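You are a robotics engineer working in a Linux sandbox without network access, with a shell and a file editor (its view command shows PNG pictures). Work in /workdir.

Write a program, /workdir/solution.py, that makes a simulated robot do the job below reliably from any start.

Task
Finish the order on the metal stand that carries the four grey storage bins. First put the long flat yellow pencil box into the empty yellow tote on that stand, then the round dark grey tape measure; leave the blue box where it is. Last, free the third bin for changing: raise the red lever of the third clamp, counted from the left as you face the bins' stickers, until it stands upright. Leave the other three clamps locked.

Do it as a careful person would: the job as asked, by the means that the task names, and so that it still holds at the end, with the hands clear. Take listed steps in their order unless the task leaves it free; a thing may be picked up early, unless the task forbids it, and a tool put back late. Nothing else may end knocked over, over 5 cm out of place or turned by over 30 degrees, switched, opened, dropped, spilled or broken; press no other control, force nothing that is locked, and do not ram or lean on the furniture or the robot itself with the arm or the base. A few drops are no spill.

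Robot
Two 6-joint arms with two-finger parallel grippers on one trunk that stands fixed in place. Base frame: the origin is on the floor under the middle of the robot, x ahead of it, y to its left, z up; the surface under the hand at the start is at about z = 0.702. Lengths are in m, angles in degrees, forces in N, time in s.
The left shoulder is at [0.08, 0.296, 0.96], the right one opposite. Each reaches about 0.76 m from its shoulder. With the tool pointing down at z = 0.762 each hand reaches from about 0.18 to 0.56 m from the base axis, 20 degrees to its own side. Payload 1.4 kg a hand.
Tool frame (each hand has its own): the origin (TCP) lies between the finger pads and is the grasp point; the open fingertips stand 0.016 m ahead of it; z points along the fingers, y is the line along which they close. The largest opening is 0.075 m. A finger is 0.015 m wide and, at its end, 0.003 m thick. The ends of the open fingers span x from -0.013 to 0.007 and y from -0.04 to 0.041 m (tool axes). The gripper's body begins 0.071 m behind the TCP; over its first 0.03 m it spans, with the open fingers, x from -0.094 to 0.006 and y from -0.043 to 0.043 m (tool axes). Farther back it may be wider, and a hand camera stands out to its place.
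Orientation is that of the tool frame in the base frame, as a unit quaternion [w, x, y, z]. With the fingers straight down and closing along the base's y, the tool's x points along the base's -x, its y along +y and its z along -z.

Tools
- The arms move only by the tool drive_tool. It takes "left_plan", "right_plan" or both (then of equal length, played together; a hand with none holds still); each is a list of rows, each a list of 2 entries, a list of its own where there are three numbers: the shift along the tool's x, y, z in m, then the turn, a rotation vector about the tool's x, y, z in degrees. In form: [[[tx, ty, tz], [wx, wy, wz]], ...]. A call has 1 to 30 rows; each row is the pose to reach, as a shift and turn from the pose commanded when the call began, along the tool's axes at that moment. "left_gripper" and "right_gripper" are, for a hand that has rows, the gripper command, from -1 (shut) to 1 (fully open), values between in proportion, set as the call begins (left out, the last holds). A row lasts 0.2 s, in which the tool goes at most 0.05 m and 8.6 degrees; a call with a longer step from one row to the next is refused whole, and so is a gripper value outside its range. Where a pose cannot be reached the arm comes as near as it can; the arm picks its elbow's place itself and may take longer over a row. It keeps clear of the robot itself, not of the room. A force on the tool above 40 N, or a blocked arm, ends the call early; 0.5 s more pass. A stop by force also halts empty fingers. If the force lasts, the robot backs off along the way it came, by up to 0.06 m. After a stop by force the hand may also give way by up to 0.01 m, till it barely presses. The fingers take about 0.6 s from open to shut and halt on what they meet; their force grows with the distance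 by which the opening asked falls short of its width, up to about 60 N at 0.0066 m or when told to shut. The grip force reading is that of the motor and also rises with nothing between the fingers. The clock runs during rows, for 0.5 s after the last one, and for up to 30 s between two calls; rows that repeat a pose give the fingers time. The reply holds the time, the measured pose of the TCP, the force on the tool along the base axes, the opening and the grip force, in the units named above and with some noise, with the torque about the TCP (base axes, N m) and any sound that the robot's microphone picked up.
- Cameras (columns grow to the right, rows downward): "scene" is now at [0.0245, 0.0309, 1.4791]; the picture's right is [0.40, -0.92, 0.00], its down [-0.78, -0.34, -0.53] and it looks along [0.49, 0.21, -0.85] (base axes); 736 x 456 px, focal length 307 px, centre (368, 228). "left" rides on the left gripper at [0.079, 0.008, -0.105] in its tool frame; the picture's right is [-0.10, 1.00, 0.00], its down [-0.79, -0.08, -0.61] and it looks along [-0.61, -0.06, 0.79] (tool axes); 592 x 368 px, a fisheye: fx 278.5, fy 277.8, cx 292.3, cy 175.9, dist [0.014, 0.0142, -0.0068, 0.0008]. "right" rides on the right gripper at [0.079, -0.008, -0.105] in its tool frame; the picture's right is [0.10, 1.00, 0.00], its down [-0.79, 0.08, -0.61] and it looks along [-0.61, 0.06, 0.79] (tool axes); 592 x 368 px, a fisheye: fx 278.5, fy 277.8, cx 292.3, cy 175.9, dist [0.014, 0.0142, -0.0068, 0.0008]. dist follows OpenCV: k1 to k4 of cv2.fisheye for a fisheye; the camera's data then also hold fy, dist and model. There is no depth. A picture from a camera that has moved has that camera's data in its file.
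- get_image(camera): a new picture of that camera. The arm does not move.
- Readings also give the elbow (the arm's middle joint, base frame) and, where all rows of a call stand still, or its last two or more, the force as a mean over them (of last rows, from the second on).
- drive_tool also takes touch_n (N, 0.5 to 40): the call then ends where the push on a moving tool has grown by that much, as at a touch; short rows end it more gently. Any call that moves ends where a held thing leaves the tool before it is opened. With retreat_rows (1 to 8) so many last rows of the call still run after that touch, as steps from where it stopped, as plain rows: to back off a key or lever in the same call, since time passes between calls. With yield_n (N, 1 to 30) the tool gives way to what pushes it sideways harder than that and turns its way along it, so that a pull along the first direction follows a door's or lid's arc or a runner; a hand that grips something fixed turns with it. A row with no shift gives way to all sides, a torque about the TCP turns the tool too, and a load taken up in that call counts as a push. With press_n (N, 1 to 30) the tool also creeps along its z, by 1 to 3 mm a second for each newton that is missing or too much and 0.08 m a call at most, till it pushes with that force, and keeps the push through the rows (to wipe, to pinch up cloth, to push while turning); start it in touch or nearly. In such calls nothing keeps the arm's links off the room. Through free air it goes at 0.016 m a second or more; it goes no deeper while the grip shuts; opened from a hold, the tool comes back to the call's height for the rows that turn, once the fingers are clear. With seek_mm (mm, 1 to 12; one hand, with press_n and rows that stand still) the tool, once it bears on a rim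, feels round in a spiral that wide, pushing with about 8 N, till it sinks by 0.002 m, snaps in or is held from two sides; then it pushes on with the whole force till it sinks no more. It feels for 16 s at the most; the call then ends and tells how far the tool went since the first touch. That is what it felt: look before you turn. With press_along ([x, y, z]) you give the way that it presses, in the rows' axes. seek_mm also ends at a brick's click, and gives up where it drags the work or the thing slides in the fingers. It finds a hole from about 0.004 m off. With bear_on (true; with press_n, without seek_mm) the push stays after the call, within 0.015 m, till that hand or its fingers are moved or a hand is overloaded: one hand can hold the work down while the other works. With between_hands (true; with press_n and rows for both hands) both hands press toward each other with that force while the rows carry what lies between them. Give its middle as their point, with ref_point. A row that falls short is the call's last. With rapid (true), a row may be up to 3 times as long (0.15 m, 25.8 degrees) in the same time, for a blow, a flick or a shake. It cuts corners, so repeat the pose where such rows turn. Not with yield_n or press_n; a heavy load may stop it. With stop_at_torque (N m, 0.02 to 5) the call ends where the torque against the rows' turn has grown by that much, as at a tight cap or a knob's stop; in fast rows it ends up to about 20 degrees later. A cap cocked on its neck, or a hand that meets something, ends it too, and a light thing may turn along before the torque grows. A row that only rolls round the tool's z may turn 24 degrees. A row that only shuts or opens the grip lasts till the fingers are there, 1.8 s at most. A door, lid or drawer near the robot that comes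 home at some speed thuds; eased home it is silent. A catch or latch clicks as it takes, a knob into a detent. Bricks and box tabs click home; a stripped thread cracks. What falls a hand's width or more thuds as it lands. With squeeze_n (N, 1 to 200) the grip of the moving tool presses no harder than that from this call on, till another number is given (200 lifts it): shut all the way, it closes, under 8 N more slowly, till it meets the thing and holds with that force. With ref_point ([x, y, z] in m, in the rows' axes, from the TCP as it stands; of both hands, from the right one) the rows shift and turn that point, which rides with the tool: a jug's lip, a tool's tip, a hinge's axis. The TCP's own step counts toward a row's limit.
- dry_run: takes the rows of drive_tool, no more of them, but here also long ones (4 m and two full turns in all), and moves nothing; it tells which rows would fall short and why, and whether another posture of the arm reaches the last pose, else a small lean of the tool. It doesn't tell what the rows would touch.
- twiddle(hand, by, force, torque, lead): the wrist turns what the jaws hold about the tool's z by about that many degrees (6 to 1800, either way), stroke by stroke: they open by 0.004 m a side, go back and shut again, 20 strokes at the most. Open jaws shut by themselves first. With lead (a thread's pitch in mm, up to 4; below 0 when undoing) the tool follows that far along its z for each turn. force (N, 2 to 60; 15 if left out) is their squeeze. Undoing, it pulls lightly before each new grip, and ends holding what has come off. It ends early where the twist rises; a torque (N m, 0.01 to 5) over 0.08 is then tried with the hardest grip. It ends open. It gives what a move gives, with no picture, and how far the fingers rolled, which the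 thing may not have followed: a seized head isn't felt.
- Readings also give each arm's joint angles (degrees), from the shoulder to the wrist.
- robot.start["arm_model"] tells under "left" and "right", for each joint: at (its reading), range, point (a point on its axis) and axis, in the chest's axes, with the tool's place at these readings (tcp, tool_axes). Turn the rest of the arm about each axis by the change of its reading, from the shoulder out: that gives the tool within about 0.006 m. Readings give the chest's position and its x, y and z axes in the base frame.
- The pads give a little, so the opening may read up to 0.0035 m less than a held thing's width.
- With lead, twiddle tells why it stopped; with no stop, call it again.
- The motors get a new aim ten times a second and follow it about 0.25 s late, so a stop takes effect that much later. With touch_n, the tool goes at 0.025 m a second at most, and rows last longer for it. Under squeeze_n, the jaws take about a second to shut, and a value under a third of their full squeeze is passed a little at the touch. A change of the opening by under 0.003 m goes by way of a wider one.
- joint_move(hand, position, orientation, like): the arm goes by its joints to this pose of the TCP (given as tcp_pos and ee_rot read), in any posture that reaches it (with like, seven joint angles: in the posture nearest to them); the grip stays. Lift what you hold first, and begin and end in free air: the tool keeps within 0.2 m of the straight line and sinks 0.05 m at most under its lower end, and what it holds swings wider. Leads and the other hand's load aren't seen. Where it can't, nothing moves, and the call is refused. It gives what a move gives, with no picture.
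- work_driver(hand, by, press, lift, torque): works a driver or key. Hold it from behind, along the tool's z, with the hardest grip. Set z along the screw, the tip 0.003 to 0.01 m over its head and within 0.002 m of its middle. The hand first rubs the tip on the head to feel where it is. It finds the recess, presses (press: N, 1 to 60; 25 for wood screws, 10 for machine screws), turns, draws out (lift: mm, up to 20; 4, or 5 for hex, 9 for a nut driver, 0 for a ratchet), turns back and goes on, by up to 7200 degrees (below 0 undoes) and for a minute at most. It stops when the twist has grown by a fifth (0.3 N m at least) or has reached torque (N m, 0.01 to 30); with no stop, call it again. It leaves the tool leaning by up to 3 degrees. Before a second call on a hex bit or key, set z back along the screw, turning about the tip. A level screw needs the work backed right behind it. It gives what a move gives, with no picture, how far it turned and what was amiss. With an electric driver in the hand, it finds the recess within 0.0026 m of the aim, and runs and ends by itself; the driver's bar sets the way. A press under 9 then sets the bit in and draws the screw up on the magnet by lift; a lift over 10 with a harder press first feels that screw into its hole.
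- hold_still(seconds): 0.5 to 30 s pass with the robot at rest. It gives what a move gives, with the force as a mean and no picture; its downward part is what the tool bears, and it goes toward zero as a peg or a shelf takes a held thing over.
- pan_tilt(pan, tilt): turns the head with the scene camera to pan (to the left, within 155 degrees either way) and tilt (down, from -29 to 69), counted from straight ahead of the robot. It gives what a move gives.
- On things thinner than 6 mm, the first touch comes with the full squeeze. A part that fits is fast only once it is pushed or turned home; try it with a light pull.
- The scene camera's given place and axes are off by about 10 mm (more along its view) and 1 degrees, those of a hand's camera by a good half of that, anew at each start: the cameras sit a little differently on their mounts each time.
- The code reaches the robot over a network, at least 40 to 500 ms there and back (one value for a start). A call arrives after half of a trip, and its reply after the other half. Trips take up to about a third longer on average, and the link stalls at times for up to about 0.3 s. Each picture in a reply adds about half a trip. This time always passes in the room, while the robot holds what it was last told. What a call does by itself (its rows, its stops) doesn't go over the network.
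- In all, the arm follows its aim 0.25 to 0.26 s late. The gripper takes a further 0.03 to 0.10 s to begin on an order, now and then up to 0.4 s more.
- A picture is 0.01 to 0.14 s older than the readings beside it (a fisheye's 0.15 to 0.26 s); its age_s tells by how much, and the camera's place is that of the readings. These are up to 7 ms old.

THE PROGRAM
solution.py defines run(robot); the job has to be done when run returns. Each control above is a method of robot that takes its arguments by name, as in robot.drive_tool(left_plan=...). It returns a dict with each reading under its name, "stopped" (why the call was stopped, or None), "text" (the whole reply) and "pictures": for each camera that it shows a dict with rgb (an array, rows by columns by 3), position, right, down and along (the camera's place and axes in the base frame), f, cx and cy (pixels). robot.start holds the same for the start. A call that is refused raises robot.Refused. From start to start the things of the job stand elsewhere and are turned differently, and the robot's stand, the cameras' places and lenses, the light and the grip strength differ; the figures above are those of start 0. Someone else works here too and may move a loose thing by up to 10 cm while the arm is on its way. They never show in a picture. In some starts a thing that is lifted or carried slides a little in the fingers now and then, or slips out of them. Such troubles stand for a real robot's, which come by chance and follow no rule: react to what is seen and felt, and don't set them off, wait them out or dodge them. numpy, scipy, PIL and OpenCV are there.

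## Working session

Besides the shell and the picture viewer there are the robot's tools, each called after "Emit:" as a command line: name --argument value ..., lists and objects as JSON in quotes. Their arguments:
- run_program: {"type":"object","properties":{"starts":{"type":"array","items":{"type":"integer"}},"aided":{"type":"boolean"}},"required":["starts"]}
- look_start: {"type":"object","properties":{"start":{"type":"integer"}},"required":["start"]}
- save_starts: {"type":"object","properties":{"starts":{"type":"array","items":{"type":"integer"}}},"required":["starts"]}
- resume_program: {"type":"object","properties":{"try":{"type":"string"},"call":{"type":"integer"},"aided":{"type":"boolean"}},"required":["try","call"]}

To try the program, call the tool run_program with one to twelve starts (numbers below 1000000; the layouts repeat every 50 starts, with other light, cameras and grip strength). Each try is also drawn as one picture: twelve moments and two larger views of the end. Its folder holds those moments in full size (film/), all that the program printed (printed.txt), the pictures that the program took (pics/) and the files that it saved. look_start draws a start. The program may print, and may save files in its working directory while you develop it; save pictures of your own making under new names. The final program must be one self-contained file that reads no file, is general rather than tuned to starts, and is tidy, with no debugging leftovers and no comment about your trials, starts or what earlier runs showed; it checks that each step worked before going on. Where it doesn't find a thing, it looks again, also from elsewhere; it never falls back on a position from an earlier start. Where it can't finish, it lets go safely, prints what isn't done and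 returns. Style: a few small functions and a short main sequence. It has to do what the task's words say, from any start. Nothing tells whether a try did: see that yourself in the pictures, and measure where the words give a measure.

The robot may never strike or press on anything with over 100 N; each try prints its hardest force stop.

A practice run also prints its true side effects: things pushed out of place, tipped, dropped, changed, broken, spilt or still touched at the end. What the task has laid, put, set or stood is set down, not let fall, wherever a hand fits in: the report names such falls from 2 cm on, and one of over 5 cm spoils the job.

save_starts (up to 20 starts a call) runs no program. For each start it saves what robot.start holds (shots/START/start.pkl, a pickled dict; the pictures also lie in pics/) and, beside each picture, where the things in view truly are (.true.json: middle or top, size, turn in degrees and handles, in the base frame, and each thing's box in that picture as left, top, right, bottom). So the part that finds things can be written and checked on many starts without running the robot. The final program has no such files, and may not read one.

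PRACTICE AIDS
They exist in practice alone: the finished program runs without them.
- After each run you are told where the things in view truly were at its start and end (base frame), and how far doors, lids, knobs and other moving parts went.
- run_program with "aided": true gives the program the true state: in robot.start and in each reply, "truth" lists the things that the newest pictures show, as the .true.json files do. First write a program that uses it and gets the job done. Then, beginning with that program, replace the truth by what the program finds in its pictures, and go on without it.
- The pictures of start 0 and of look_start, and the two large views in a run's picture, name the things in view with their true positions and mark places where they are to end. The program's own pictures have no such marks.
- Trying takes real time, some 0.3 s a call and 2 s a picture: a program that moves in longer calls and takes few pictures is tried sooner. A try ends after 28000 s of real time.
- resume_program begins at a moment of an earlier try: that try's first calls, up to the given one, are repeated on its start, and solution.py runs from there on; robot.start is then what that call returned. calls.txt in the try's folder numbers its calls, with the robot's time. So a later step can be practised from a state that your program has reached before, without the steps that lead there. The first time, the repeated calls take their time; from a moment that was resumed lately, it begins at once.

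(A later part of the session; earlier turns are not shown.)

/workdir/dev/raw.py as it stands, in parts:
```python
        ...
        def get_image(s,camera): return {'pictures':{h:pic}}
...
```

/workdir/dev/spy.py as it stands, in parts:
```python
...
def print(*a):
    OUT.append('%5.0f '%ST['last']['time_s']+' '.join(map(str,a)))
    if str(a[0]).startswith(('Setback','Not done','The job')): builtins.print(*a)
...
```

Emit:
run_program --starts '[452,455,461,468,476,481,483,485,488,491]'

```text
start 452: the program ran to its end; ended at 395 s after 226 calls; force stops 0; side effects: none; picture: runs/079_start452/film.png
truly, at the start (base frame, m): pencil box middle [0.615, -0.345, 0.714], turned 162.0 degrees; spare tote middle [0.536, 0.115, 0.822], turned 37.0 degrees; tape measure middle [0.495, -0.181, 0.735], turned 75.0 degrees; third clamp lever middle [0.69, -0.122, 0.743], turned to -0.0 degrees (shut 0.0, open 100.0); stationery box middle [0.52, -0.494, 0.724], turned -90.0 degrees; second clamp lever middle [0.69, 0.354, 0.743], turned to -0.0 degrees (shut 0.0, open 100.0); fourth clamp lever middle [0.69, -0.606, 0.743], turned to -0.0 degrees (shut 0.0, open 100.0); second clamp plunger middle [0.797, 0.354, 0.73], slid to 0.0004 (shut -0.001, open 0.024)
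truly, at the end (base frame, m): pencil box middle [0.55, 0.097, 0.718], turned -41.0 degrees; spare tote middle [0.536, 0.115, 0.822], turned 37.0 degrees; tape measure middle [0.564, 0.009, 0.739], turned 123.0 degrees; third clamp lever middle [0.773, -0.122, 0.788], turned to 99.0 degrees (shut 0.0, open 100.0)
truly, parts that move: third clamp lever turns from 0 (shut) to 100 (open) degrees: -0 at the start, -0 to 99 on the way, 99 at the end; second clamp lever turns from 0 (shut) to 100 (open) degrees: -0 at the start, -0 to -0 on the way, -0 at the end; fourth clamp lever turns from 0 (shut) to 100 (open) degrees: -0 at the start, -0 to -0 on the way, -0 at the end; second clamp plunger slides from -1 (shut) to 24 (open) mm: 0.4 at the start, 0.4 to 0.4 on the way, 0.4 at the end; third clamp plunger slides from -1 (shut) to 24 (open) mm: 0.4 at the start, 0.4 to 21.7 on the way, 21.7 at the end; third clamp tip slides from 0 (shut) to 5 (open) mm: 2 at the start, -0 to 2 on the way, -0 at the end; fourth clamp tip slides from 0 (shut) to 5 (open) mm: 2 at the start, 2 to 2 on the way, 2 at the end; fourth clamp plunger slides from -1 (shut) to 24 (open) mm: 0.4 at the start, 0.4 to 0.4 on the way, 0.4 at the end
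The job is done.

start 455: the program ran to its end; ended at 245 s after 155 calls; force stops 0; side effects: none; picture: runs/079_start455/film.png
truly, at the start (base frame, m): pencil box middle [0.568, -0.192, 0.714], turned 160.0 degrees; spare tote middle [0.542, 0.342, 0.822], turned 67.0 degrees; tape measure middle [0.437, -0.052, 0.735], turned -170.0 degrees; third clamp lever middle [0.64, -0.022, 0.743], turned to -0.0 degrees (shut 0.0, open 100.0); stationery box middle [0.51, -0.32, 0.724], turned -90.0 degrees; fourth clamp lever middle [0.64, -0.506, 0.743], turned to -0.0 degrees (shut 0.0, open 100.0); fourth clamp plunger middle [0.747, -0.506, 0.73], slid to 0.0004 (shut -0.001, open 0.024); third clamp plunger middle [0.747, -0.022, 0.73], slid to 0.0004 (shut -0.001, open 0.024)
truly, at the end (base frame, m): pencil box middle [0.536, 0.326, 0.718], turned 170.0 degrees; spare tote middle [0.542, 0.342, 0.822], turned 67.0 degrees; tape measure middle [0.494, 0.406, 0.739], turned -60.0 degrees; third clamp lever middle [0.723, -0.022, 0.787], turned to 99.2 degrees (shut 0.0, open 100.0)
truly, parts that move: third clamp lever turns from 0 (shut) to 100 (open) degrees: -0 at the start, -0 to 99.2 on the way, 99.2 at the end; fourth clamp lever turns from 0 (shut) to 100 (open) degrees: -0 at the start, -0 to -0 on the way, -0 at the end; fourth clamp plunger slides from -1 (shut) to 24 (open) mm: 0.4 at the start, 0.4 to 0.4 on the way, 0.4 at the end; third clamp plunger slides from -1 (shut) to 24 (open) mm: 0.4 at the start, 0.4 to 21.8 on the way, 21.8 at the end; third clamp tip slides from 0 (shut) to 5 (open) mm: 2 at the start, -0 to 2 on the way, -0 at the end; fourth clamp tip slides from 0 (shut) to 5 (open) mm: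 2 at the start, 2 to 2 on the way, 2 at the end
The job is done.

start 461: the program ran to its end; ended at 582 s after 292 calls; force stops 0; side effects: none; picture: runs/079_start461/film.png
truly, at the start (base frame, m): pencil box middle [0.557, -0.208, 0.714], turned -96.0 degrees; spare tote middle [0.551, 0.175, 0.822], turned 54.0 degrees; tape measure middle [0.447, -0.138, 0.735], turned 167.0 degrees; third clamp lever middle [0.64, -0.072, 0.743], turned to -0.0 degrees (shut 0.0, open 100.0); stationery box middle [0.555, -0.37, 0.724], turned -90.0 degrees; second clamp lever middle [0.64, 0.404, 0.743], turned to -0.0 degrees (shut 0.0, open 100.0); fourth clamp lever middle [0.64, -0.556, 0.743], turned to -0.0 degrees (shut 0.0, open 100.0); third clamp plunger middle [0.747, -0.072, 0.73], slid to 0.0004 (shut -0.001, open 0.024)
truly, at the end (base frame, m): pencil box middle [0.558, 0.146, 0.718], turned 162.0 degrees; spare tote middle [0.551, 0.175, 0.822], turned 54.0 degrees; tape measure middle [0.509, 0.257, 0.722], turned -93.0 degrees; third clamp lever middle [0.723, -0.072, 0.787], turned to 99.3 degrees (shut 0.0, open 100.0)
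truly, parts that move: third clamp lever turns from 0 (shut) to 100 (open) degrees: -0 at the start, -0 to 99.3 on the way, 99.3 at the end; second clamp lever turns from 0 (shut) to 100 (open) degrees: -0 at the start, -0 to -0 on the way, -0 at the end; fourth clamp lever turns from 0 (shut) to 100 (open) degrees: -0 at the start, -0 to -0 on the way, -0 at the end; third clamp plunger slides from -1 (shut) to 24 (open) mm: 0.4 at the start, 0.4 to 21.8 on the way, 21.8 at the end; third clamp tip slides from 0 (shut) to 5 (open) mm: 2 at the start, -0 to 2 on the way, -0 at the end; fourth clamp plunger slides from -1 (shut) to 24 (open) mm: 0.4 at the start, 0.4 to 0.4 on the way, 0.4 at the end; fourth clamp tip slides from 0 (shut) to 5 (open) mm: 2 at the start, 2 to 2 on the way, 2 at the end
Setback: the pencil box slipped out of the fingers
Setback: the pencil box slipped out of the fingers
Setback: the tape measure slipped out of the fingers
Setback: the tape measure does not show where it was set down
The job is done.

start 468: the program ran to its end; ended at 286 s after 189 calls; force stops 0; side effects: none; picture: runs/079_start468/film.png
truly, at the start (base frame, m): pencil box middle [0.474, -0.362, 0.714], turned 175.0 degrees; spare tote middle [0.53, 0.176, 0.822], turned 157.0 degrees; tape measure middle [0.5, -0.246, 0.735], turned -132.0 degrees; third clamp lever middle [0.69, -0.122, 0.743], turned to -0.0 degrees (shut 0.0, open 100.0); stationery box middle [0.52, -0.473, 0.724], turned -90.0 degrees; fourth clamp lever middle [0.69, -0.606, 0.743], turned to -0.0 degrees (shut 0.0, open 100.0)
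truly, at the end (base frame, m): pencil box middle [0.522, 0.197, 0.718], turned -127.0 degrees; spare tote middle [0.53, 0.176, 0.822], turned 157.0 degrees; tape measure middle [0.528, 0.084, 0.739], turned 102.0 degrees; third clamp lever middle [0.773, -0.122, 0.788], turned to 99.1 degrees (shut 0.0, open 100.0)
truly, parts that move: third clamp lever turns from 0 (shut) to 100 (open) degrees: -0 at the start, -0 to 99.1 on the way, 99.1 at the end; fourth clamp lever turns from 0 (shut) to 100 (open) degrees: -0 at the start, -0 to -0 on the way, -0 at the end; third clamp plunger slides from -1 (shut) to 24 (open) mm: 0.4 at the start, 0.4 to 21.7 on the way, 21.7 at the end; fourth clamp plunger slides from -1 (shut) to 24 (open) mm: 0.4 at the start, 0.4 to 0.4 on the way, 0.4 at the end; third clamp tip slides from 0 (shut) to 5 (open) mm: 2 at the start, -0 to 2 on the way, -0 at the end
The job is done.

start 476: the program ran to its end; ended at 372 s after 245 calls; force stops 1, the hardest at 40 N; side effects: none; picture: runs/079_start476/film.png
truly, at the start (base frame, m): pencil box middle [0.608, -0.222, 0.714], turned 156.0 degrees; spare tote middle [0.594, 0.139, 0.822], turned 35.0 degrees; tape measure middle [0.466, -0.153, 0.735], turned -64.0 degrees; third clamp lever middle [0.69, -0.122, 0.743], turned to -0.0 degrees (shut 0.0, open 100.0); stationery box middle [0.52, -0.38, 0.724], turned -90.0 degrees; second clamp lever middle [0.69, 0.354, 0.743], turned to -0.0 degrees (shut 0.0, open 100.0); fourth clamp lever middle [0.69, -0.606, 0.743], turned to -0.0 degrees (shut 0.0, open 100.0)
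truly, at the end (base frame, m): pencil box middle [0.602, 0.121, 0.718], turned -43.0 degrees; spare tote middle [0.594, 0.139, 0.822], turned 35.0 degrees; tape measure middle [0.576, 0.246, 0.739], turned -103.0 degrees; third clamp lever middle [0.773, -0.122, 0.787], turned to 99.2 degrees (shut 0.0, open 100.0)
truly, parts that move: third clamp lever turns from 0 (shut) to 100 (open) degrees: -0 at the start, -0 to 99.2 on the way, 99.2 at the end; second clamp lever turns from 0 (shut) to 100 (open) degrees: -0 at the start, -0 to -0 on the way, -0 at the end; fourth clamp lever turns from 0 (shut) to 100 (open) degrees: -0 at the start, -0 to -0 on the way, -0 at the end; third clamp plunger slides from -1 (shut) to 24 (open) mm: 0.4 at the start, 0.4 to 21.8 on the way, 21.8 at the end; third clamp tip slides from 0 (shut) to 5 (open) mm: 2 at the start, -0 to 2 on the way, -0 at the end; fourth clamp plunger slides from -1 (shut) to 24 (open) mm: 0.4 at the start, 0.4 to 0.4 on the way, 0.4 at the end; fourth clamp tip slides from 0 (shut) to 5 (open) mm: 2 at the start, 2 to 2 on the way, 2 at the end
Setback: stopped in row 1 (right hand): the force on the tool passed its limit at 40 N (the readings are from after the stop); the commanded pose is now the measured one
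The job is done.

start 481: the program ran to its end; ended at 219 s after 149 calls; force stops 0; side effects: none; picture: runs/079_start481/film.png
truly, at the start (base frame, m): pencil box middle [0.437, -0.193, 0.714], turned -50.0 degrees; spare tote middle [0.522, 0.168, 0.822], turned -13.0 degrees; tape measure middle [0.601, -0.115, 0.735], turned 28.0 degrees; third clamp lever middle [0.69, -0.022, 0.743], turned to -0.0 degrees (shut 0.0, open 100.0); stationery box middle [0.52, -0.353, 0.724], turned -90.0 degrees; fourth clamp lever middle [0.69, -0.506, 0.743], turned to -0.0 degrees (shut 0.0, open 100.0)
truly, at the end (base frame, m): pencil box middle [0.526, 0.155, 0.718], turned -86.0 degrees; spare tote middle [0.522, 0.168, 0.822], turned -13.0 degrees; tape measure middle [0.458, 0.078, 0.739], turned -97.0 degrees; third clamp lever middle [0.773, -0.022, 0.787], turned to 99.2 degrees (shut 0.0, open 100.0)
truly, parts that move: third clamp lever turns from 0 (shut) to 100 (open) degrees: -0 at the start, -0 to 99.2 on the way, 99.2 at the end; fourth clamp lever turns from 0 (shut) to 100 (open) degrees: -0 at the start, -0 to -0 on the way, -0 at the end; third clamp tip slides from 0 (shut) to 5 (open) mm: 2 at the start, -0 to 2 on the way, -0 at the end; third clamp plunger slides from -1 (shut) to 24 (open) mm: 0.4 at the start, 0.4 to 21.7 on the way, 21.7 at the end; second clamp tip slides from 0 (shut) to 5 (open) mm: 2 at the start, 2 to 2 on the way, 2 at the end; fourth clamp plunger slides from -1 (shut) to 24 (open) mm: 0.4 at the start, 0.4 to 0.4 on the way, 0.4 at the end; fourth clamp tip slides from 0 (shut) to 5 (open) mm: 2 at the start, 2 to 2 on the way, 2 at the end
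The job is done.

start 483: the program ran to its end; ended at 195 s after 122 calls; force stops 0; side effects: none; picture: runs/079_start483/film.png
truly, at the start (base frame, m): pencil box middle [0.455, -0.167, 0.714], turned -47.0 degrees; spare tote middle [0.488, 0.163, 0.822], turned 96.0 degrees; tape measure middle [0.493, -0.03, 0.735], turned 34.0 degrees; third clamp lever middle [0.64, -0.022, 0.743], turned to -0.0 degrees (shut 0.0, open 100.0); stationery box middle [0.545, -0.32, 0.724], turned -90.0 degrees; fourth clamp lever middle [0.64, -0.506, 0.743], turned to -0.0 degrees (shut 0.0, open 100.0); second clamp tip middle [0.791, 0.454, 0.73], slid to 0.002 (shut 0.0, open 0.005)
truly, at the end (base frame, m): pencil box middle [0.506, 0.177, 0.718], turned -6.0 degrees; spare tote middle [0.488, 0.163, 0.822], turned 96.0 degrees; tape measure middle [0.416, 0.107, 0.739], turned -142.0 degrees; third clamp lever middle [0.723, -0.022, 0.787], turned to 99.3 degrees (shut 0.0, open 100.0)
truly, parts that move: third clamp lever turns from 0 (shut) to 100 (open) degrees: -0 at the start, -0 to 99.3 on the way, 99.3 at the end; fourth clamp lever turns from 0 (shut) to 100 (open) degrees: -0 at the start, -0 to -0 on the way, -0 at the end; second clamp tip slides from 0 (shut) to 5 (open) mm: 2 at the start, 2 to 2 on the way, 2 at the end; second clamp lever turns from 0 (shut) to 100 (open) degrees: -0 at the start, -0 to -0 on the way, -0 at the end; third clamp tip slides from 0 (shut) to 5 (open) mm: 2 at the start, -0 to 2 on the way, -0 at the end; fourth clamp plunger slides from -1 (shut) to 24 (open) mm: 0.4 at the start, 0.4 to 0.4 on the way, 0.4 at the end; third clamp plunger slides from -1 (shut) to 24 (open) mm: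 0.4 at the start, 0.4 to 21.8 on the way, 21.8 at the end
The job is done.

start 485: the program ran to its end; ended at 378 s after 238 calls; force stops 0; side effects: office box was pushed out of place; picture: runs/079_start485/film.png
truly, at the start (base frame, m): pencil box middle [0.599, -0.062, 0.714], turned 179.0 degrees; spare tote middle [0.617, 0.15, 0.822], turned 96.0 degrees; tape measure middle [0.488, -0.138, 0.735], turned 167.0 degrees; third clamp lever middle [0.69, -0.022, 0.743], turned to -0.0 degrees (shut 0.0, open 100.0); stationery box middle [0.52, -0.267, 0.724], turned -90.0 degrees; fourth clamp lever middle [0.69, -0.506, 0.743], turned to -0.0 degrees (shut 0.0, open 100.0)
truly, at the end (base frame, m): pencil box middle [0.632, 0.161, 0.718], turned 170.0 degrees; spare tote middle [0.617, 0.15, 0.822], turned 96.0 degrees; tape measure middle [0.517, 0.096, 0.739], turned -113.0 degrees; third clamp lever middle [0.773, -0.022, 0.787], turned to 99.2 degrees (shut 0.0, open 100.0)
truly, parts that move: third clamp lever turns from 0 (shut) to 100 (open) degrees: -0 at the start, -0 to 99.2 on the way, 99.2 at the end; fourth clamp lever turns from 0 (shut) to 100 (open) degrees: -0 at the start, -0 to -0 on the way, -0 at the end; third clamp tip slides from 0 (shut) to 5 (open) mm: 2 at the start, -0 to 2 on the way, -0 at the end; fourth clamp plunger slides from -1 (shut) to 24 (open) mm: 0.4 at the start, 0.4 to 0.4 on the way, 0.4 at the end; fourth clamp tip slides from 0 (shut) to 5 (open) mm: 2 at the start, 2 to 2 on the way, 2 at the end; third clamp plunger slides from -1 (shut) to 24 (open) mm: 0.4 at the start, 0.4 to 21.7 on the way, 21.7 at the end; second clamp lever turns from 0 (shut) to 100 (open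) degrees: -0 at the start, -0 to -0 on the way, -0 at the end; second clamp tip slides from 0 (shut) to 5 (open) mm: 2 at the start, 2 to 2 on the way, 2 at the end
Setback: the pencil box slipped out of the fingers
The job is done.

start 488: the program ran to its end; ended at 277 s after 183 calls; force stops 0; side effects: none; picture: runs/079_start488/film.png
truly, at the start (base frame, m): pencil box middle [0.573, -0.133, 0.714], turned 93.0 degrees; spare tote middle [0.52, 0.254, 0.822], turned -90.0 degrees; tape measure middle [0.529, 0.065, 0.735], turned -63.0 degrees; third clamp lever middle [0.64, -0.072, 0.743], turned to -0.0 degrees (shut 0.0, open 100.0); stationery box middle [0.47, -0.276, 0.724], turned -90.0 degrees; fourth clamp lever middle [0.64, -0.556, 0.743], turned to -0.0 degrees (shut 0.0, open 100.0); third clamp plunger middle [0.747, -0.072, 0.73], slid to 0.0004 (shut -0.001, open 0.024)
truly, at the end (base frame, m): pencil box middle [0.539, 0.236, 0.718], turned 13.0 degrees; spare tote middle [0.52, 0.255, 0.822], turned -90.0 degrees; tape measure middle [0.44, 0.287, 0.739], turned -19.0 degrees; third clamp lever middle [0.723, -0.072, 0.787], turned to 99.3 degrees (shut 0.0, open 100.0)
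truly, parts that move: third clamp lever turns from 0 (shut) to 100 (open) degrees: -0 at the start, -0 to 99.3 on the way, 99.3 at the end; fourth clamp lever turns from 0 (shut) to 100 (open) degrees: -0 at the start, -0 to -0 on the way, -0 at the end; third clamp plunger slides from -1 (shut) to 24 (open) mm: 0.4 at the start, 0.4 to 21.8 on the way, 21.8 at the end; third clamp tip slides from 0 (shut) to 5 (open) mm: 2 at the start, -0 to 2 on the way, -0 at the end; fourth clamp plunger slides from -1 (shut) to 24 (open) mm: 0.4 at the start, 0.4 to 0.4 on the way, 0.4 at the end; fourth clamp tip slides from 0 (shut) to 5 (open) mm: 2 at the start, 2 to 2 on the way, 2 at the end
The job is done.

start 491: the program ran to its end; ended at 232 s after 136 calls; force stops 1, the hardest at 40 N; side effects: none; picture: runs/079_start491/film.png
truly, at the start (base frame, m): pencil box middle [0.397, -0.218, 0.714], turned -156.0 degrees; spare tote middle [0.471, 0.105, 0.822], turned -81.0 degrees; tape measure middle [0.377, -0.101, 0.735], turned 58.0 degrees; third clamp lever middle [0.59, -0.072, 0.743], turned to -0.0 degrees (shut 0.0, open 100.0); stationery box middle [0.372, -0.37, 0.724], turned -90.0 degrees; second clamp lever middle [0.59, 0.404, 0.743], turned to -0.0 degrees (shut 0.0, open 100.0); fourth clamp lever middle [0.59, -0.556, 0.743], turned to -0.0 degrees (shut 0.0, open 100.0); second clamp plunger middle [0.697, 0.404, 0.73], slid to 0.0004 (shut -0.001, open 0.024); second clamp tip middle [0.741, 0.404, 0.73], slid to 0.002 (shut 0.0, open 0.005); third clamp plunger middle [0.697, -0.072, 0.73], slid to 0.0004 (shut -0.001, open 0.024); fourth clamp plunger middle [0.697, -0.556, 0.73], slid to 0.0004 (shut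 -0.001, open 0.024); third clamp tip middle [0.741, -0.072, 0.73], slid to 0.002 (shut 0.0, open 0.005)
truly, at the end (base frame, m): pencil box middle [0.494, 0.093, 0.718], turned -155.0 degrees; spare tote middle [0.471, 0.105, 0.822], turned -81.0 degrees; tape measure middle [0.387, 0.137, 0.739], turned 161.0 degrees; third clamp lever middle [0.673, -0.072, 0.787], turned to 99.2 degrees (shut 0.0, open 100.0); stationery box middle [0.372, -0.37, 0.724], turned -90.0 degrees
truly, parts that move: third clamp lever turns from 0 (shut) to 100 (open) degrees: -0 at the start, -0 to 99.2 on the way, 99.2 at the end; second clamp lever turns from 0 (shut) to 100 (open) degrees: -0 at the start, -0 to -0 on the way, -0 at the end; fourth clamp lever turns from 0 (shut) to 100 (open) degrees: -0 at the start, -0 to -0 on the way, -0 at the end; second clamp plunger slides from -1 (shut) to 24 (open) mm: 0.4 at the start, 0.4 to 0.4 on the way, 0.4 at the end; second clamp tip slides from 0 (shut) to 5 (open) mm: 2 at the start, 2 to 2 on the way, 2 at the end; third clamp plunger slides from -1 (shut) to 24 (open) mm: 0.4 at the start, 0.4 to 21.7 on the way, 21.7 at the end; fourth clamp plunger slides from -1 (shut) to 24 (open) mm: 0.4 at the start, 0.4 to 0.4 on the way, 0.4 at the end; third clamp tip slides from 0 (shut) to 5 (open) mm: 2 at the start, -0 to 2 on the way, -0 at the end
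Setback: stopped in row 1 (right hand): the force on the tool passed its limit at 40 N (the readings are from after the stop); the commanded pose is now the measured one
The job is done.
```

View /workdir/runs/079_start485/film.png

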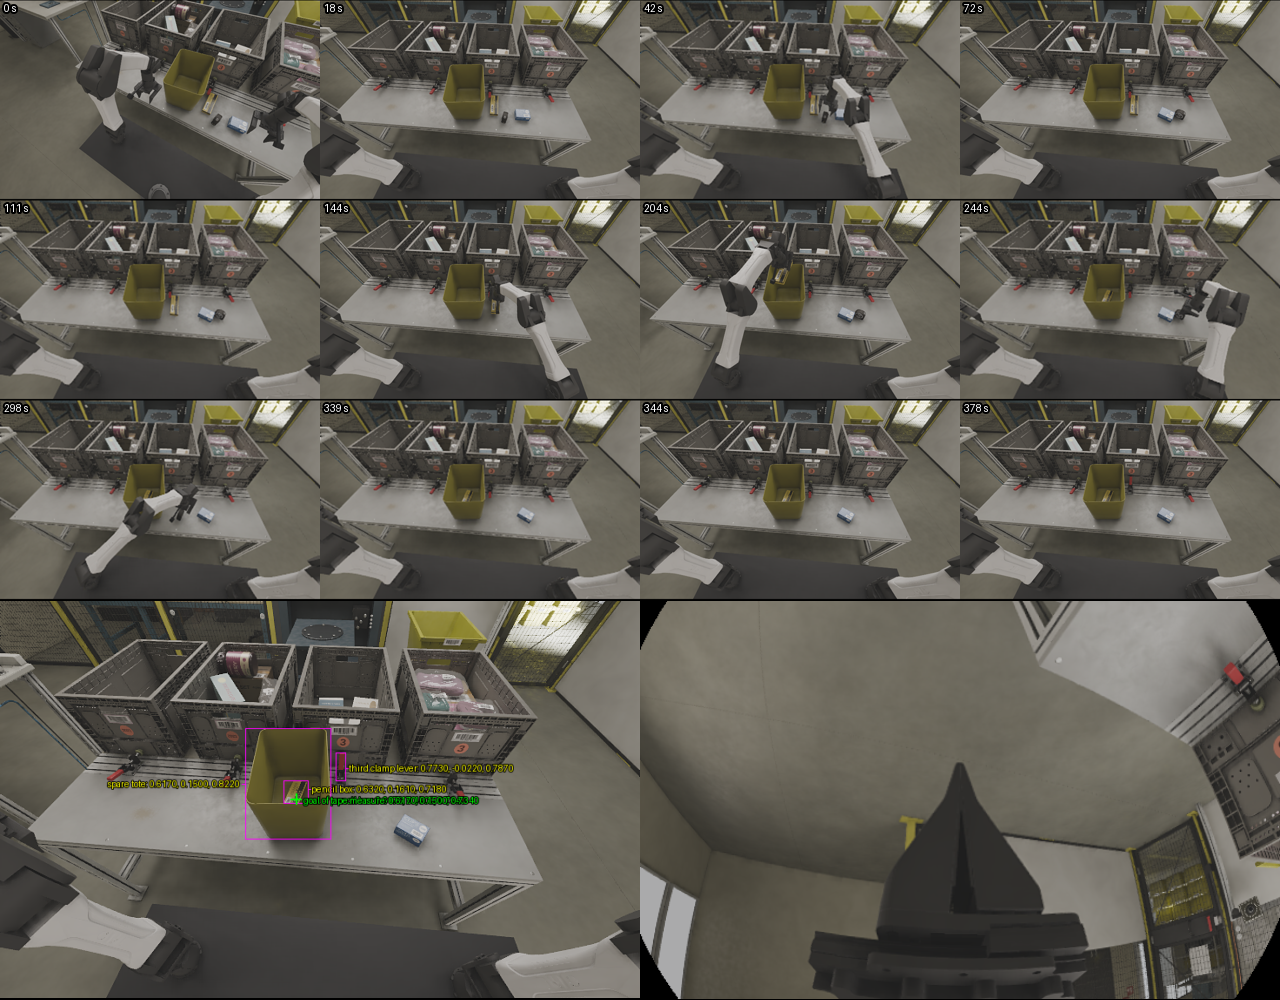

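```bash
cd /workdir && cp solution.py dev/solution_079.py && ls runs/079_start485 runs/079_start485/pics | head -150 && cut -c1-170 runs/079_start485/calls.txt | head -150; cat dev/spy.py; cat dev/hands.py
```

```text
runs/079_start485:
calls.txt
film
film.png
pics
printed.txt
solution.py

runs/079_start485/pics:
000_left.json
000_left.png
000_right.json
000_right.png
000_scene.json
000_scene.png
008_scene.json
008_scene.png
010_scene.json
010_scene.png
012_scene.json
012_scene.png
014_scene.json
014_scene.png
016_scene.json
016_scene.png
018_scene.json
018_scene.png
020_scene.json
020_scene.png
025_right.json
025_right.png
027_right.json
027_right.png
039_scene.json
039_scene.png
052_right.json
052_right.png
057_scene.json
057_scene.png
062_right.json
062_right.png
064_right.json
064_right.png
083_scene.json
083_scene.png
087_right.json
087_right.png
090_right.json
090_right.png
105_scene.json
105_scene.png
118_right.json
118_right.png
123_scene.json
123_scene.png
128_left.json
128_left.png
131_left.json
131_left.png
145_scene.json
145_scene.png
148_scene.json
148_scene.png
160_left.json
160_left.png
164_scene.json
164_scene.png
166_scene.json
166_scene.png
168_scene.json
168_scene.png
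170_scene.json
170_scene.png
173_right.json
173_right.png
176_right.json
176_right.png
189_scene.json
189_scene.png
205_right.json
205_right.png
209_scene.json
209_scene.png
211_scene.json
211_scene.png
215_left.json
215_left.png
219_left.json
219_left.png
231_scene.json
231_scene.png
234_scene.json
234_scene.png
244_left.json
244_left.png
250_scene.json
250_scene.png
252_scene.json
252_scene.png
254_scene.json
254_scene.png
256_scene.json
256_scene.png
259_right.json
259_right.png
265_right.json
265_right.png
1 4.9 s drive_tool
2 5.8 s joint_move
3 10.0 s drive_tool
4 10.9 s joint_move
5 12.8 s pan_tilt
6 12.9 s get_image
7 14.7 s pan_tilt
8 14.9 s get_image
9 16.7 s pan_tilt
10 16.8 s get_image
11 18.3 s pan_tilt
12 18.4 s get_image
13 20.2 s pan_tilt
14 20.4 s get_image
15 22.2 s pan_tilt
16 22.4 s get_image
17 24.9 s pan_tilt
18 25.0 s get_image
19 31.1 s drive_tool
20 36.6 s drive_tool
21 36.7 s get_image
22 39.3 s drive_tool
23 39.5 s get_image
24 40.7 s drive_tool
25 41.6 s drive_tool
26 42.4 s drive_tool
27 43.2 s drive_tool
28 45.1 s drive_tool
29 45.9 s drive_tool
30 48.2 s drive_tool
31 50.0 s drive_tool
32 51.1 s pan_tilt
33 51.3 s get_image
34 55.6 s drive_tool
35 57.1 s drive_tool
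36 57.9 s drive_tool
37 58.8 s drive_tool
38 59.6 s drive_tool
39 60.4 s drive_tool
40 61.3 s drive_tool
41 62.2 s drive_tool
42 63.3 s drive_tool
43 65.1 s drive_tool
44 65.3 s get_image
45 70.2 s drive_tool
46 71.0 s joint_move
47 72.2 s pan_tilt
48 72.3 s get_image
49 80.4 s drive_tool
50 86.9 s drive_tool
51 87.1 s get_image
52 89.7 s drive_tool
53 89.8 s get_image
54 91.1 s drive_tool
55 92.2 s drive_tool
56 93.0 s drive_tool
57 93.9 s drive_tool
58 94.9 s drive_tool
59 95.7 s drive_tool
60 97.2 s drive_tool
61 99.1 s drive_tool
62 101.9 s drive_tool
63 103.0 s drive_tool
64 104.6 s drive_tool
65 111.1 s drive_tool
66 112.0 s joint_move
67 113.1 s pan_tilt
68 113.2 s get_image
69 121.7 s drive_tool
70 127.9 s drive_tool
71 128.1 s get_image
72 130.7 s drive_tool
73 130.8 s get_image
74 132.1 s drive_tool
75 133.1 s drive_tool
76 133.9 s drive_tool
77 134.8 s drive_tool
78 135.6 s drive_tool
79 136.4 s drive_tool
80 137.3 s drive_tool
81 138.1 s drive_tool
82 139.6 s drive_tool
83 141.2 s drive_tool
84 143.2 s drive_tool
85 144.3 s pan_tilt
86 144.4 s get_image
87 147.3 s drive_tool
88 148.8 s drive_tool
89 149.6 s drive_tool
90 150.4 s drive_tool
91 151.3 s drive_tool
92 152.1 s drive_tool
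93 153.0 s drive_tool
94 153.8 s drive_tool
95 154.7 s drive_tool
96 155.7 s drive_tool
97 157.8 s drive_tool
98 157.9 s get_image
99 164.0 s drive_tool
100 164.9 s joint_move
101 166.0 s pan_tilt
102 166.1 s get_image
103 171.4 s drive_tool
104 176.4 s drive_tool
105 180.9 s drive_tool
106 181.1 s get_image
107 183.7 s drive_tool
108 184.6 s drive_tool
109 184.7 s get_image
110 185.9 s drive_tool
111 186.8 s drive_tool
112 187.6 s drive_tool
113 188.5 s drive_tool
114 189.3 s drive_tool
115 190.2 s drive_tool
116 191.6 s drive_tool
117 192.4 s drive_tool
118 194.1 s drive_tool
119 195.9 s drive_tool
120 197.1 s pan_tilt
121 197.2 s get_image
122 202.6 s drive_tool
123 203.7 s pan_tilt
124 203.8 s get_image
125 207.1 s drive_tool
126 208.7 s drive_tool
127 209.6 s drive_tool
128 210.4 s drive_tool
129 211.2 s drive_tool
130 212.1 s drive_tool
131 212.9 s drive_tool
132 213.8 s drive_tool
133 214.8 s drive_tool
134 216.7 s drive_tool
135 216.8 s get_image
136 224.1 s drive_tool
137 225.0 s joint_move
138 226.1 s pan_tilt
139 226.2 s get_image
140 227.6 s pan_tilt
141 227.7 s get_image
142 229.5 s pan_tilt
143 229.6 s get_image
144 231.0 s pan_tilt
145 231.1 s get_image
146 234.5 s drive_tool
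147 238.7 s drive_tool
148 238.9 s get_image
149 241.5 s drive_tool
150 242.4 s drive_tool


import pickle,time,traceback,builtins
OUT=[]; LOG=[]; ST={'T':{},'last':None,'tag':''}
def print(*a):
    OUT.append('%5.0f '%ST['last']['time_s']+' '.join(map(str,a)))
    if str(a[0]).startswith(('Setback','Not done','The job')): builtins.print(*a)
np.set_printoptions(precision=3,suppress=True,linewidth=170)
TN={BOX:BOX,TAPE:TAPE,BLUE:'stationery box',TOTE:'spare tote'}
class Spy:
    def __init__(s,r): s.r=r; s.start=r.start; s.Refused=r.Refused; ST['last']=r.start; s.see(r.start)
    def see(s,rep):
        for t in rep.get('truth',[]): ST['T'][t['name']]=t
    def __getattr__(s,n):
        def f(**k):
            rep=getattr(s.r,n)(**k); s.see(rep)
            if 'left_tcp_pos' in rep: ST['last']=rep
            ex=[l for l in rep['text'].split('\n') if not l.startswith(('left_','right_','chest','head','time_s','taken')) and 'joints allow' not in l and not l.startswith('stops so far')]
            if ex and n in('drive_tool','joint_move'): print('   !',ex)
            if n=='drive_tool':
                h=[a for a in k if a.endswith('plan')][0][:-5]; F=np.array(rep[h+'_ft_force'])
                if norm(F)>22: print('   force',F,[x.name for x in traceback.extract_stack()][-6:-2])
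            if n=='get_image':
                tag='/'.join(x.name for x in traceback.extract_stack() if x.name in('get_bearings','survey','tote_stays','extra','pick','set_down','raise_lever','look_at','look_in_tote','calibrate','lever_is_up'))
                LOG.append(dict(tag=tag+' '+ST['tag'],cam=k['camera'],pic=rep['pictures'][k['camera']],T=dict(ST['T']),last={a:b for a,b in ST['last'].items() if a not in('pictures','truth')}))
            return rep
        return f
_locate=locate
_fit=fit
def fit(view,*a):
    t=_fit(view,*a); view.share=max(view.share,t.share); return t
def locate(view,guesses,*a,**k):
    view.share=0; t=_locate(view,guesses,*a,**k)
    if guesses:
        n=guesses[0].name; tr=ST['T'].get(TN.get(n)); o=f'  #{len(LOG)-1} {LOG[-1]["cam"][0]} {n[:4]} {view.share:.2f}'; odd=t is None
        if t is not None and tr:
            d=(t.p-tr['centre'])*1000; dy=(np.degrees(t.yaw)-tr['yaw']+90)%180-90; odd=norm(d)>9 or abs(dy)>7
            o+=f' d{d.round()} {dy:.0f}'+'*'*int(t.tipped)+f' true {tr["centre"]} {tr["yaw"]} {tr["tilt"]}'
        elif t is not None: o+=f' at {t.p} {np.degrees(t.yaw):.0f} up {-t.R[2,0]:.2f}'+'*'*int(t.tipped)
        if odd or view.bend is not None: print(o+(' NONE' if t is None else ''))
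    return t
_plan=plan_move
def plan_move(*a):
    t0=time.process_time(); m=_plan(*a); ST['tag']=m.thing.name
    print('MOVE',m.thing.name,m.hand,'cost %.1f'%m.cost,'shift',m.grip_p[0,0],'lean %.0f bank %.0f'%(np.degrees(np.arcsin(m.grip_R[0,0,2])),np.degrees(m.origin[4])),'from',m.origin[:2],'to',m.goal[:3],'TOTE' if a[1].in_tote(m.goal) else '','%.0fs'%(time.process_time()-t0)); return m
_jaws=Arm.jaws
def jaws(s,g,*a):
    _jaws(s,g,*a)
    if g==0: print('  gap',s.gap,'grip',ST['last'][s.hand+'_grip_force'],'z %.3f'%s.p[2],'lag',((s.p-forward(s.hand,s.aim)[0])*1000).round())
Arm.jaws=jaws
_settle=Arm.settle
def settle(s,goal,*a):
    tr=[]; _d=s.drive; t=forward(s.hand,goal)[0]
    def d(*x): _d(*x); e=(s.p-t)*1000; tr.append('%.0f/%.0f'%(e@np.cross(Z,np.cross(s.R[:,1],Z)),e[2]))
    s.drive=d
    try: return _settle(s,goal,*a)
    finally: del s.drive; print('     settle',traceback.extract_stack()[-2].name,*tr)
Arm.settle=settle
_drive=Arm.drive
def drive(s,path,pace=.035):
    if pace!=.01 or traceback.extract_stack()[-2].name!='raise_lever': return _drive(s,path,pace)
    sc=ST['job'].scene
    try: return _drive(s,path,pace)
    finally: s.robot.get_image(camera=s.hand); print('  HEAVE',s.hand[0],np.degrees(path[1]).round(),(sc.stand.local(s.p+FINGERTIP*s.R[:,2])*1000).round(),np.degrees(s.q).round(),ST['T']['third clamp lever']['now'])
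Arm.drive=drive
_ji=Job.__init__
def ji(s,r): ST['job']=s; _ji(s,r)
Job.__init__=ji
_anchor=Arm.anchor
def anchor(s):
    t=forward(s.hand,s.aim)[0]; a=s.p-t; _anchor(s); print('     anchor',(a*1000).round(),((s.p-t)*1000).round())
Arm.anchor=anchor
_sh=sight_handle
def sight_handle(arm,pivot):
    h,a=_sh(arm,pivot); print('  HANDLE',(h*1000).round(),'%.0f'%np.degrees(a),'true',ST['T']['third clamp lever']['now']); return h,a
_ts=tote_stays
def tote_stays(job):
    r=_ts(job)
    for a in job.arms.values():
        if a.load:
            tr=ST['T'][TN[a.load.name]]; print('     load',((tr['centre']-a.p)@a.R*1000-a.load.p*1000).round(),'tilt',tr['tilt'])
    return r
_run=run
def run(real):
    try: _run(Spy(real))
    finally: open('out.txt','w').write('\n'.join(OUT)+'\n'); pickle.dump(LOG,open('log.pkl','wb')); pickle.dump(PL,open('plays.pkl','wb'))
_pp=plan_push
def plan_push(t,s):
    t0=time.process_time(); h,p,b=_pp(t,s); print('PUSH',b,h,t.p,*forward(h,p)[0],forward(h,p)[1][0,:,2],'%.1fs'%(time.process_time()-t0)); return h,p,b
_run1=run
def run(real):
    for c in ('left','right','scene'):
        if c not in real.start.setdefault('pictures',{}):
            r=real.get_image(camera=c); real.start['pictures'][c]=r['pictures'][c]; real.start['truth']=real.start.get('truth',[])+r['truth']
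    _run1(real)

PL=[]; _play=Arm.play
def play(s,post,**o):
    a,q=s.aim,s.q
    try: _play(s,post,**o)
    finally: PL.append(dict(hand=s.hand,aim0=a,q0=q,rows=post,q=s.q,load=bool(s.load),F=ST['last'][s.hand+'_ft_force'],stop=ST['last']['stopped'],t=ST['last']['time_s'],by=[(x.name,x.lineno) for x in traceback.extract_stack()][-6:-1]))
Arm.play=play

_cal=calibrate_head
def calibrate_head(v):
    m,s=_cal(v); print('CAL',len(v),s and 'third clamp lever' in ST['T'] and ((s.p-ST['T']['third clamp lever']['pivot'])*1000).round(1),s and round(np.degrees(s.yaw),2)); return m,s

_td=Arm.touch_down
def touch_down(s):
    f=np.array(ST['last'][s.hand+'_ft_force']); _td(s); print('     touch',s.p,np.array(ST['last'][s.hand+'_ft_force'])-f)
Arm.touch_down=touch_down
import glob,cv2,numpy as np,sys
ims=[]
for r in sys.argv[1:]:
    for f in sorted(glob.glob(f'/workdir/runs/{r}/pics/*t.png'))[2:]:
        im=cv2.resize(cv2.imread(f),(213,133),interpolation=cv2.INTER_AREA); cv2.putText(im,r[-3:]+' '+f.split('/')[-1][:5],(4,14),0,.45,(0,255,255)); ims.append(im)
    while len(ims)%6: ims.append(0*ims[0])
cv2.imwrite('/tmp/a.png',np.vstack([np.hstack(ims[i:i+6]) for i in range(0,len(ims),6)]))
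```

```bash
cd /workdir && python - <<'E'
import cv2,numpy as np
d='runs/079_start485/pics/'
def c(n): return cv2.resize(cv2.imread(d+n+'_scene.png')[170:350,300:620],(640,360),interpolation=cv2.INTER_CUBIC)
def h(n): return cv2.resize(cv2.imread(d+n+'_right.png'),(640,360))
cv2.imwrite('/tmp/a.png',np.vstack([np.hstack([c('020'),h('025')]),np.hstack([h('027'),c('039')]),np.hstack([h('052'),c('057')])]))
E
```

```text
(no output)
```

View /tmp/a.png

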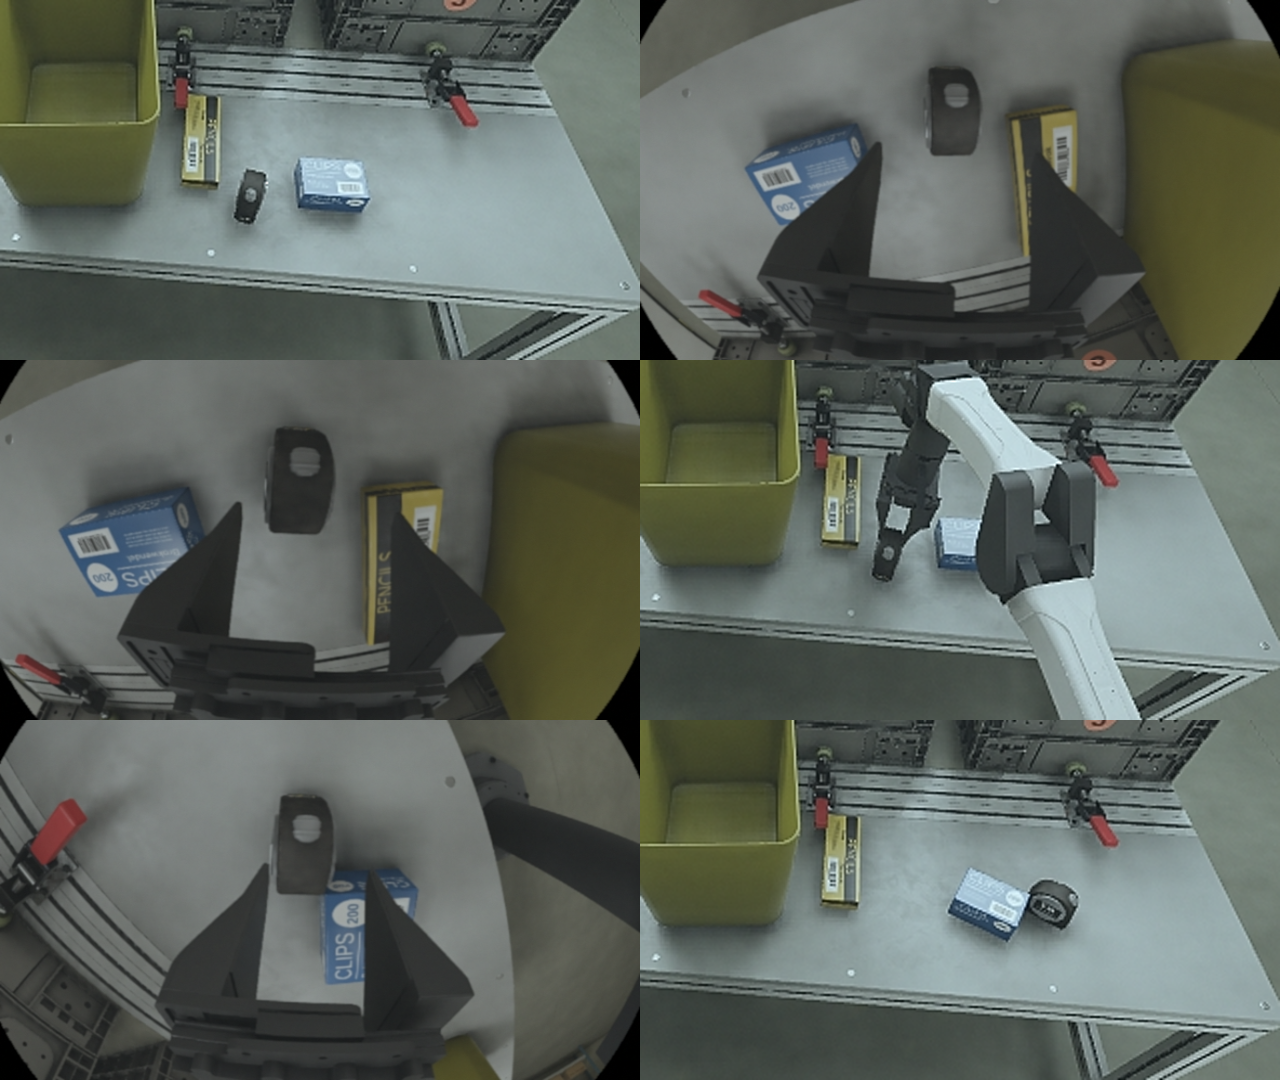

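```bash
cd /workdir && cat > solution.py <<'E'
def run(robot):
    s=robot.start
    for c in ('scene','right'):
        r=robot.get_image(camera=c)
        for t in r['truth']:
            if t['name'] in ('tape measure','stationery box'): print(c,t['name'],t['centre'],t['yaw'],t['tilt'])
    r=robot.hold_still(seconds=0.5)
    print(r['right_tcp_pos'],r['right_ee_rot'],r['right_joint angles'],r['right_finger_gap'])
E
```

```text
(no output)
```

Emit:
resume_program --try "079_start485" --call 33 --aided true

```text
start 485: the program ran to its end; ended at 53 s after 3 calls; force stops 0; side effects: tape measure is still touched; picture: runs/080_start485/film.png
truly, at the start (base frame, m): pencil box middle [0.599, -0.062, 0.714], turned 179.0 degrees; spare tote middle [0.617, 0.15, 0.822], turned 96.0 degrees; tape measure middle [0.488, -0.138, 0.735], turned 167.0 degrees; third clamp lever middle [0.69, -0.022, 0.743], turned to -0.0 degrees (shut 0.0, open 100.0); stationery box middle [0.52, -0.267, 0.724], turned -90.0 degrees; fourth clamp lever middle [0.69, -0.506, 0.743], turned to -0.0 degrees (shut 0.0, open 100.0)
truly, at the end (base frame, m): pencil box middle [0.599, -0.062, 0.714], turned 179.0 degrees; spare tote middle [0.617, 0.15, 0.822], turned 96.0 degrees; tape measure middle [0.487, -0.132, 0.744], turned 168.0 degrees; third clamp lever middle [0.69, -0.022, 0.743], turned to -0.0 degrees (shut 0.0, open 100.0); stationery box middle [0.52, -0.267, 0.724], turned -90.0 degrees; third clamp tip middle [0.841, -0.022, 0.73], slid to 0.002 (shut 0.0, open 0.005); fourth clamp lever middle [0.69, -0.506, 0.743], turned to -0.0 degrees (shut 0.0, open 100.0)
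truly, parts that move: third clamp lever turns from 0 (shut) to 100 (open) degrees: -0 at the start, -0 to -0 on the way, -0 at the end; fourth clamp lever turns from 0 (shut) to 100 (open) degrees: -0 at the start, -0 to -0 on the way, -0 at the end; third clamp plunger slides from -1 (shut) to 24 (open) mm: 0.4 at the start, 0.4 to 0.4 on the way, 0.4 at the end; third clamp tip slides from 0 (shut) to 5 (open) mm: 2 at the start, 2 to 2 on the way, 2 at the end
scene tape measure [0.487, -0.132, 0.744] 168.0 1
scene stationery box [0.52, -0.267, 0.724] -90.0 0
right tape measure [0.487, -0.132, 0.744] 168.0 1
right stationery box [0.52, -0.267, 0.724] -90.0 0
[0.4958, -0.1302, 0.7804] [-0.063, 0.07, 0.992, 0.082] [15.3, 71.6, 0.0, 39.5, 72.6, 78.8, 23.0] 0.0325
```

Emit:
resume_program --try "079_start485" --call 34 --aided true

```text
start 485: the program ran to its end; ended at 57 s after 3 calls; force stops 0; side effects: tape measure is still touched; picture: runs/081_start485/film.png
truly, at the start (base frame, m): pencil box middle [0.599, -0.062, 0.714], turned 179.0 degrees; spare tote middle [0.617, 0.15, 0.822], turned 96.0 degrees; tape measure middle [0.488, -0.138, 0.735], turned 167.0 degrees; third clamp lever middle [0.69, -0.022, 0.743], turned to -0.0 degrees (shut 0.0, open 100.0); stationery box middle [0.52, -0.267, 0.724], turned -90.0 degrees; fourth clamp lever middle [0.69, -0.506, 0.743], turned to -0.0 degrees (shut 0.0, open 100.0)
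truly, at the end (base frame, m): pencil box middle [0.599, -0.062, 0.714], turned 179.0 degrees; spare tote middle [0.617, 0.15, 0.822], turned 96.0 degrees; tape measure middle [0.53, -0.39, 0.757], turned -124.0 degrees; third clamp lever middle [0.69, -0.022, 0.743], turned to -0.0 degrees (shut 0.0, open 100.0); stationery box middle [0.524, -0.296, 0.724], turned -117.0 degrees; fourth clamp lever middle [0.69, -0.506, 0.743], turned to -0.0 degrees (shut 0.0, open 100.0); fourth clamp plunger middle [0.797, -0.506, 0.73], slid to 0.0004 (shut -0.001, open 0.024); fourth clamp tip middle [0.841, -0.506, 0.73], slid to 0.002 (shut 0.0, open 0.005)
truly, parts that move: third clamp lever turns from 0 (shut) to 100 (open) degrees: -0 at the start, -0 to -0 on the way, -0 at the end; fourth clamp lever turns from 0 (shut) to 100 (open) degrees: -0 at the start, -0 to -0 on the way, -0 at the end; third clamp tip slides from 0 (shut) to 5 (open) mm: 2 at the start, 2 to 2 on the way, 2 at the end; fourth clamp plunger slides from -1 (shut) to 24 (open) mm: 0.4 at the start, 0.4 to 0.4 on the way, 0.4 at the end; fourth clamp tip slides from 0 (shut) to 5 (open) mm: 2 at the start, 2 to 2 on the way, 2 at the end
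scene tape measure [0.53, -0.39, 0.757] -124.0 4
scene stationery box [0.524, -0.296, 0.724] -117.0 0
right tape measure [0.53, -0.39, 0.757] -124.0 4
right stationery box [0.524, -0.296, 0.724] -117.0 0
[0.5407, -0.3919, 0.7972] [-0.049, -0.498, 0.866, -0.028] [-4.2, 68.8, 0.0, 40.4, 73.7, 95.9, -63.9] 0.0318
```

Emit:
resume_program --try "079_start485" --call 44 --aided true

```text
start 485: the program ran to its end; ended at 67 s after 3 calls; force stops 0; side effects: none; picture: runs/082_start485/film.png
truly, at the start (base frame, m): pencil box middle [0.599, -0.062, 0.714], turned 179.0 degrees; spare tote middle [0.617, 0.15, 0.822], turned 96.0 degrees; tape measure middle [0.488, -0.138, 0.735], turned 167.0 degrees; third clamp lever middle [0.69, -0.022, 0.743], turned to -0.0 degrees (shut 0.0, open 100.0); stationery box middle [0.52, -0.267, 0.724], turned -90.0 degrees; fourth clamp lever middle [0.69, -0.506, 0.743], turned to -0.0 degrees (shut 0.0, open 100.0)
truly, at the end (base frame, m): pencil box middle [0.599, -0.062, 0.714], turned 179.0 degrees; spare tote middle [0.617, 0.15, 0.822], turned 96.0 degrees; tape measure middle [0.53, -0.394, 0.735], turned -123.0 degrees; third clamp lever middle [0.69, -0.022, 0.743], turned to -0.0 degrees (shut 0.0, open 100.0); stationery box middle [0.524, -0.288, 0.724], turned -106.0 degrees; fourth clamp lever middle [0.69, -0.506, 0.743], turned to -0.0 degrees (shut 0.0, open 100.0); fourth clamp plunger middle [0.797, -0.506, 0.73], slid to 0.0004 (shut -0.001, open 0.024); fourth clamp tip middle [0.841, -0.506, 0.73], slid to 0.002 (shut 0.0, open 0.005)
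truly, parts that move: third clamp lever turns from 0 (shut) to 100 (open) degrees: -0 at the start, -0 to -0 on the way, -0 at the end; fourth clamp lever turns from 0 (shut) to 100 (open) degrees: -0 at the start, -0 to -0 on the way, -0 at the end; third clamp tip slides from 0 (shut) to 5 (open) mm: 2 at the start, 2 to 2 on the way, 2 at the end; fourth clamp plunger slides from -1 (shut) to 24 (open) mm: 0.4 at the start, 0.4 to 0.4 on the way, 0.4 at the end; fourth clamp tip slides from 0 (shut) to 5 (open) mm: 2 at the start, 2 to 2 on the way, 2 at the end
scene tape measure [0.53, -0.394, 0.735] -123.0 1
scene stationery box [0.524, -0.288, 0.724] -106.0 0
right tape measure [0.53, -0.394, 0.735] -123.0 1
right stationery box [0.524, -0.288, 0.724] -106.0 0
[0.5348, -0.3987, 0.8152] [-0.066, -0.498, 0.864, -0.035] [-4.5, 68.1, 0.0, 38.3, 77.7, 97.6, -64.2] 0.0476
```

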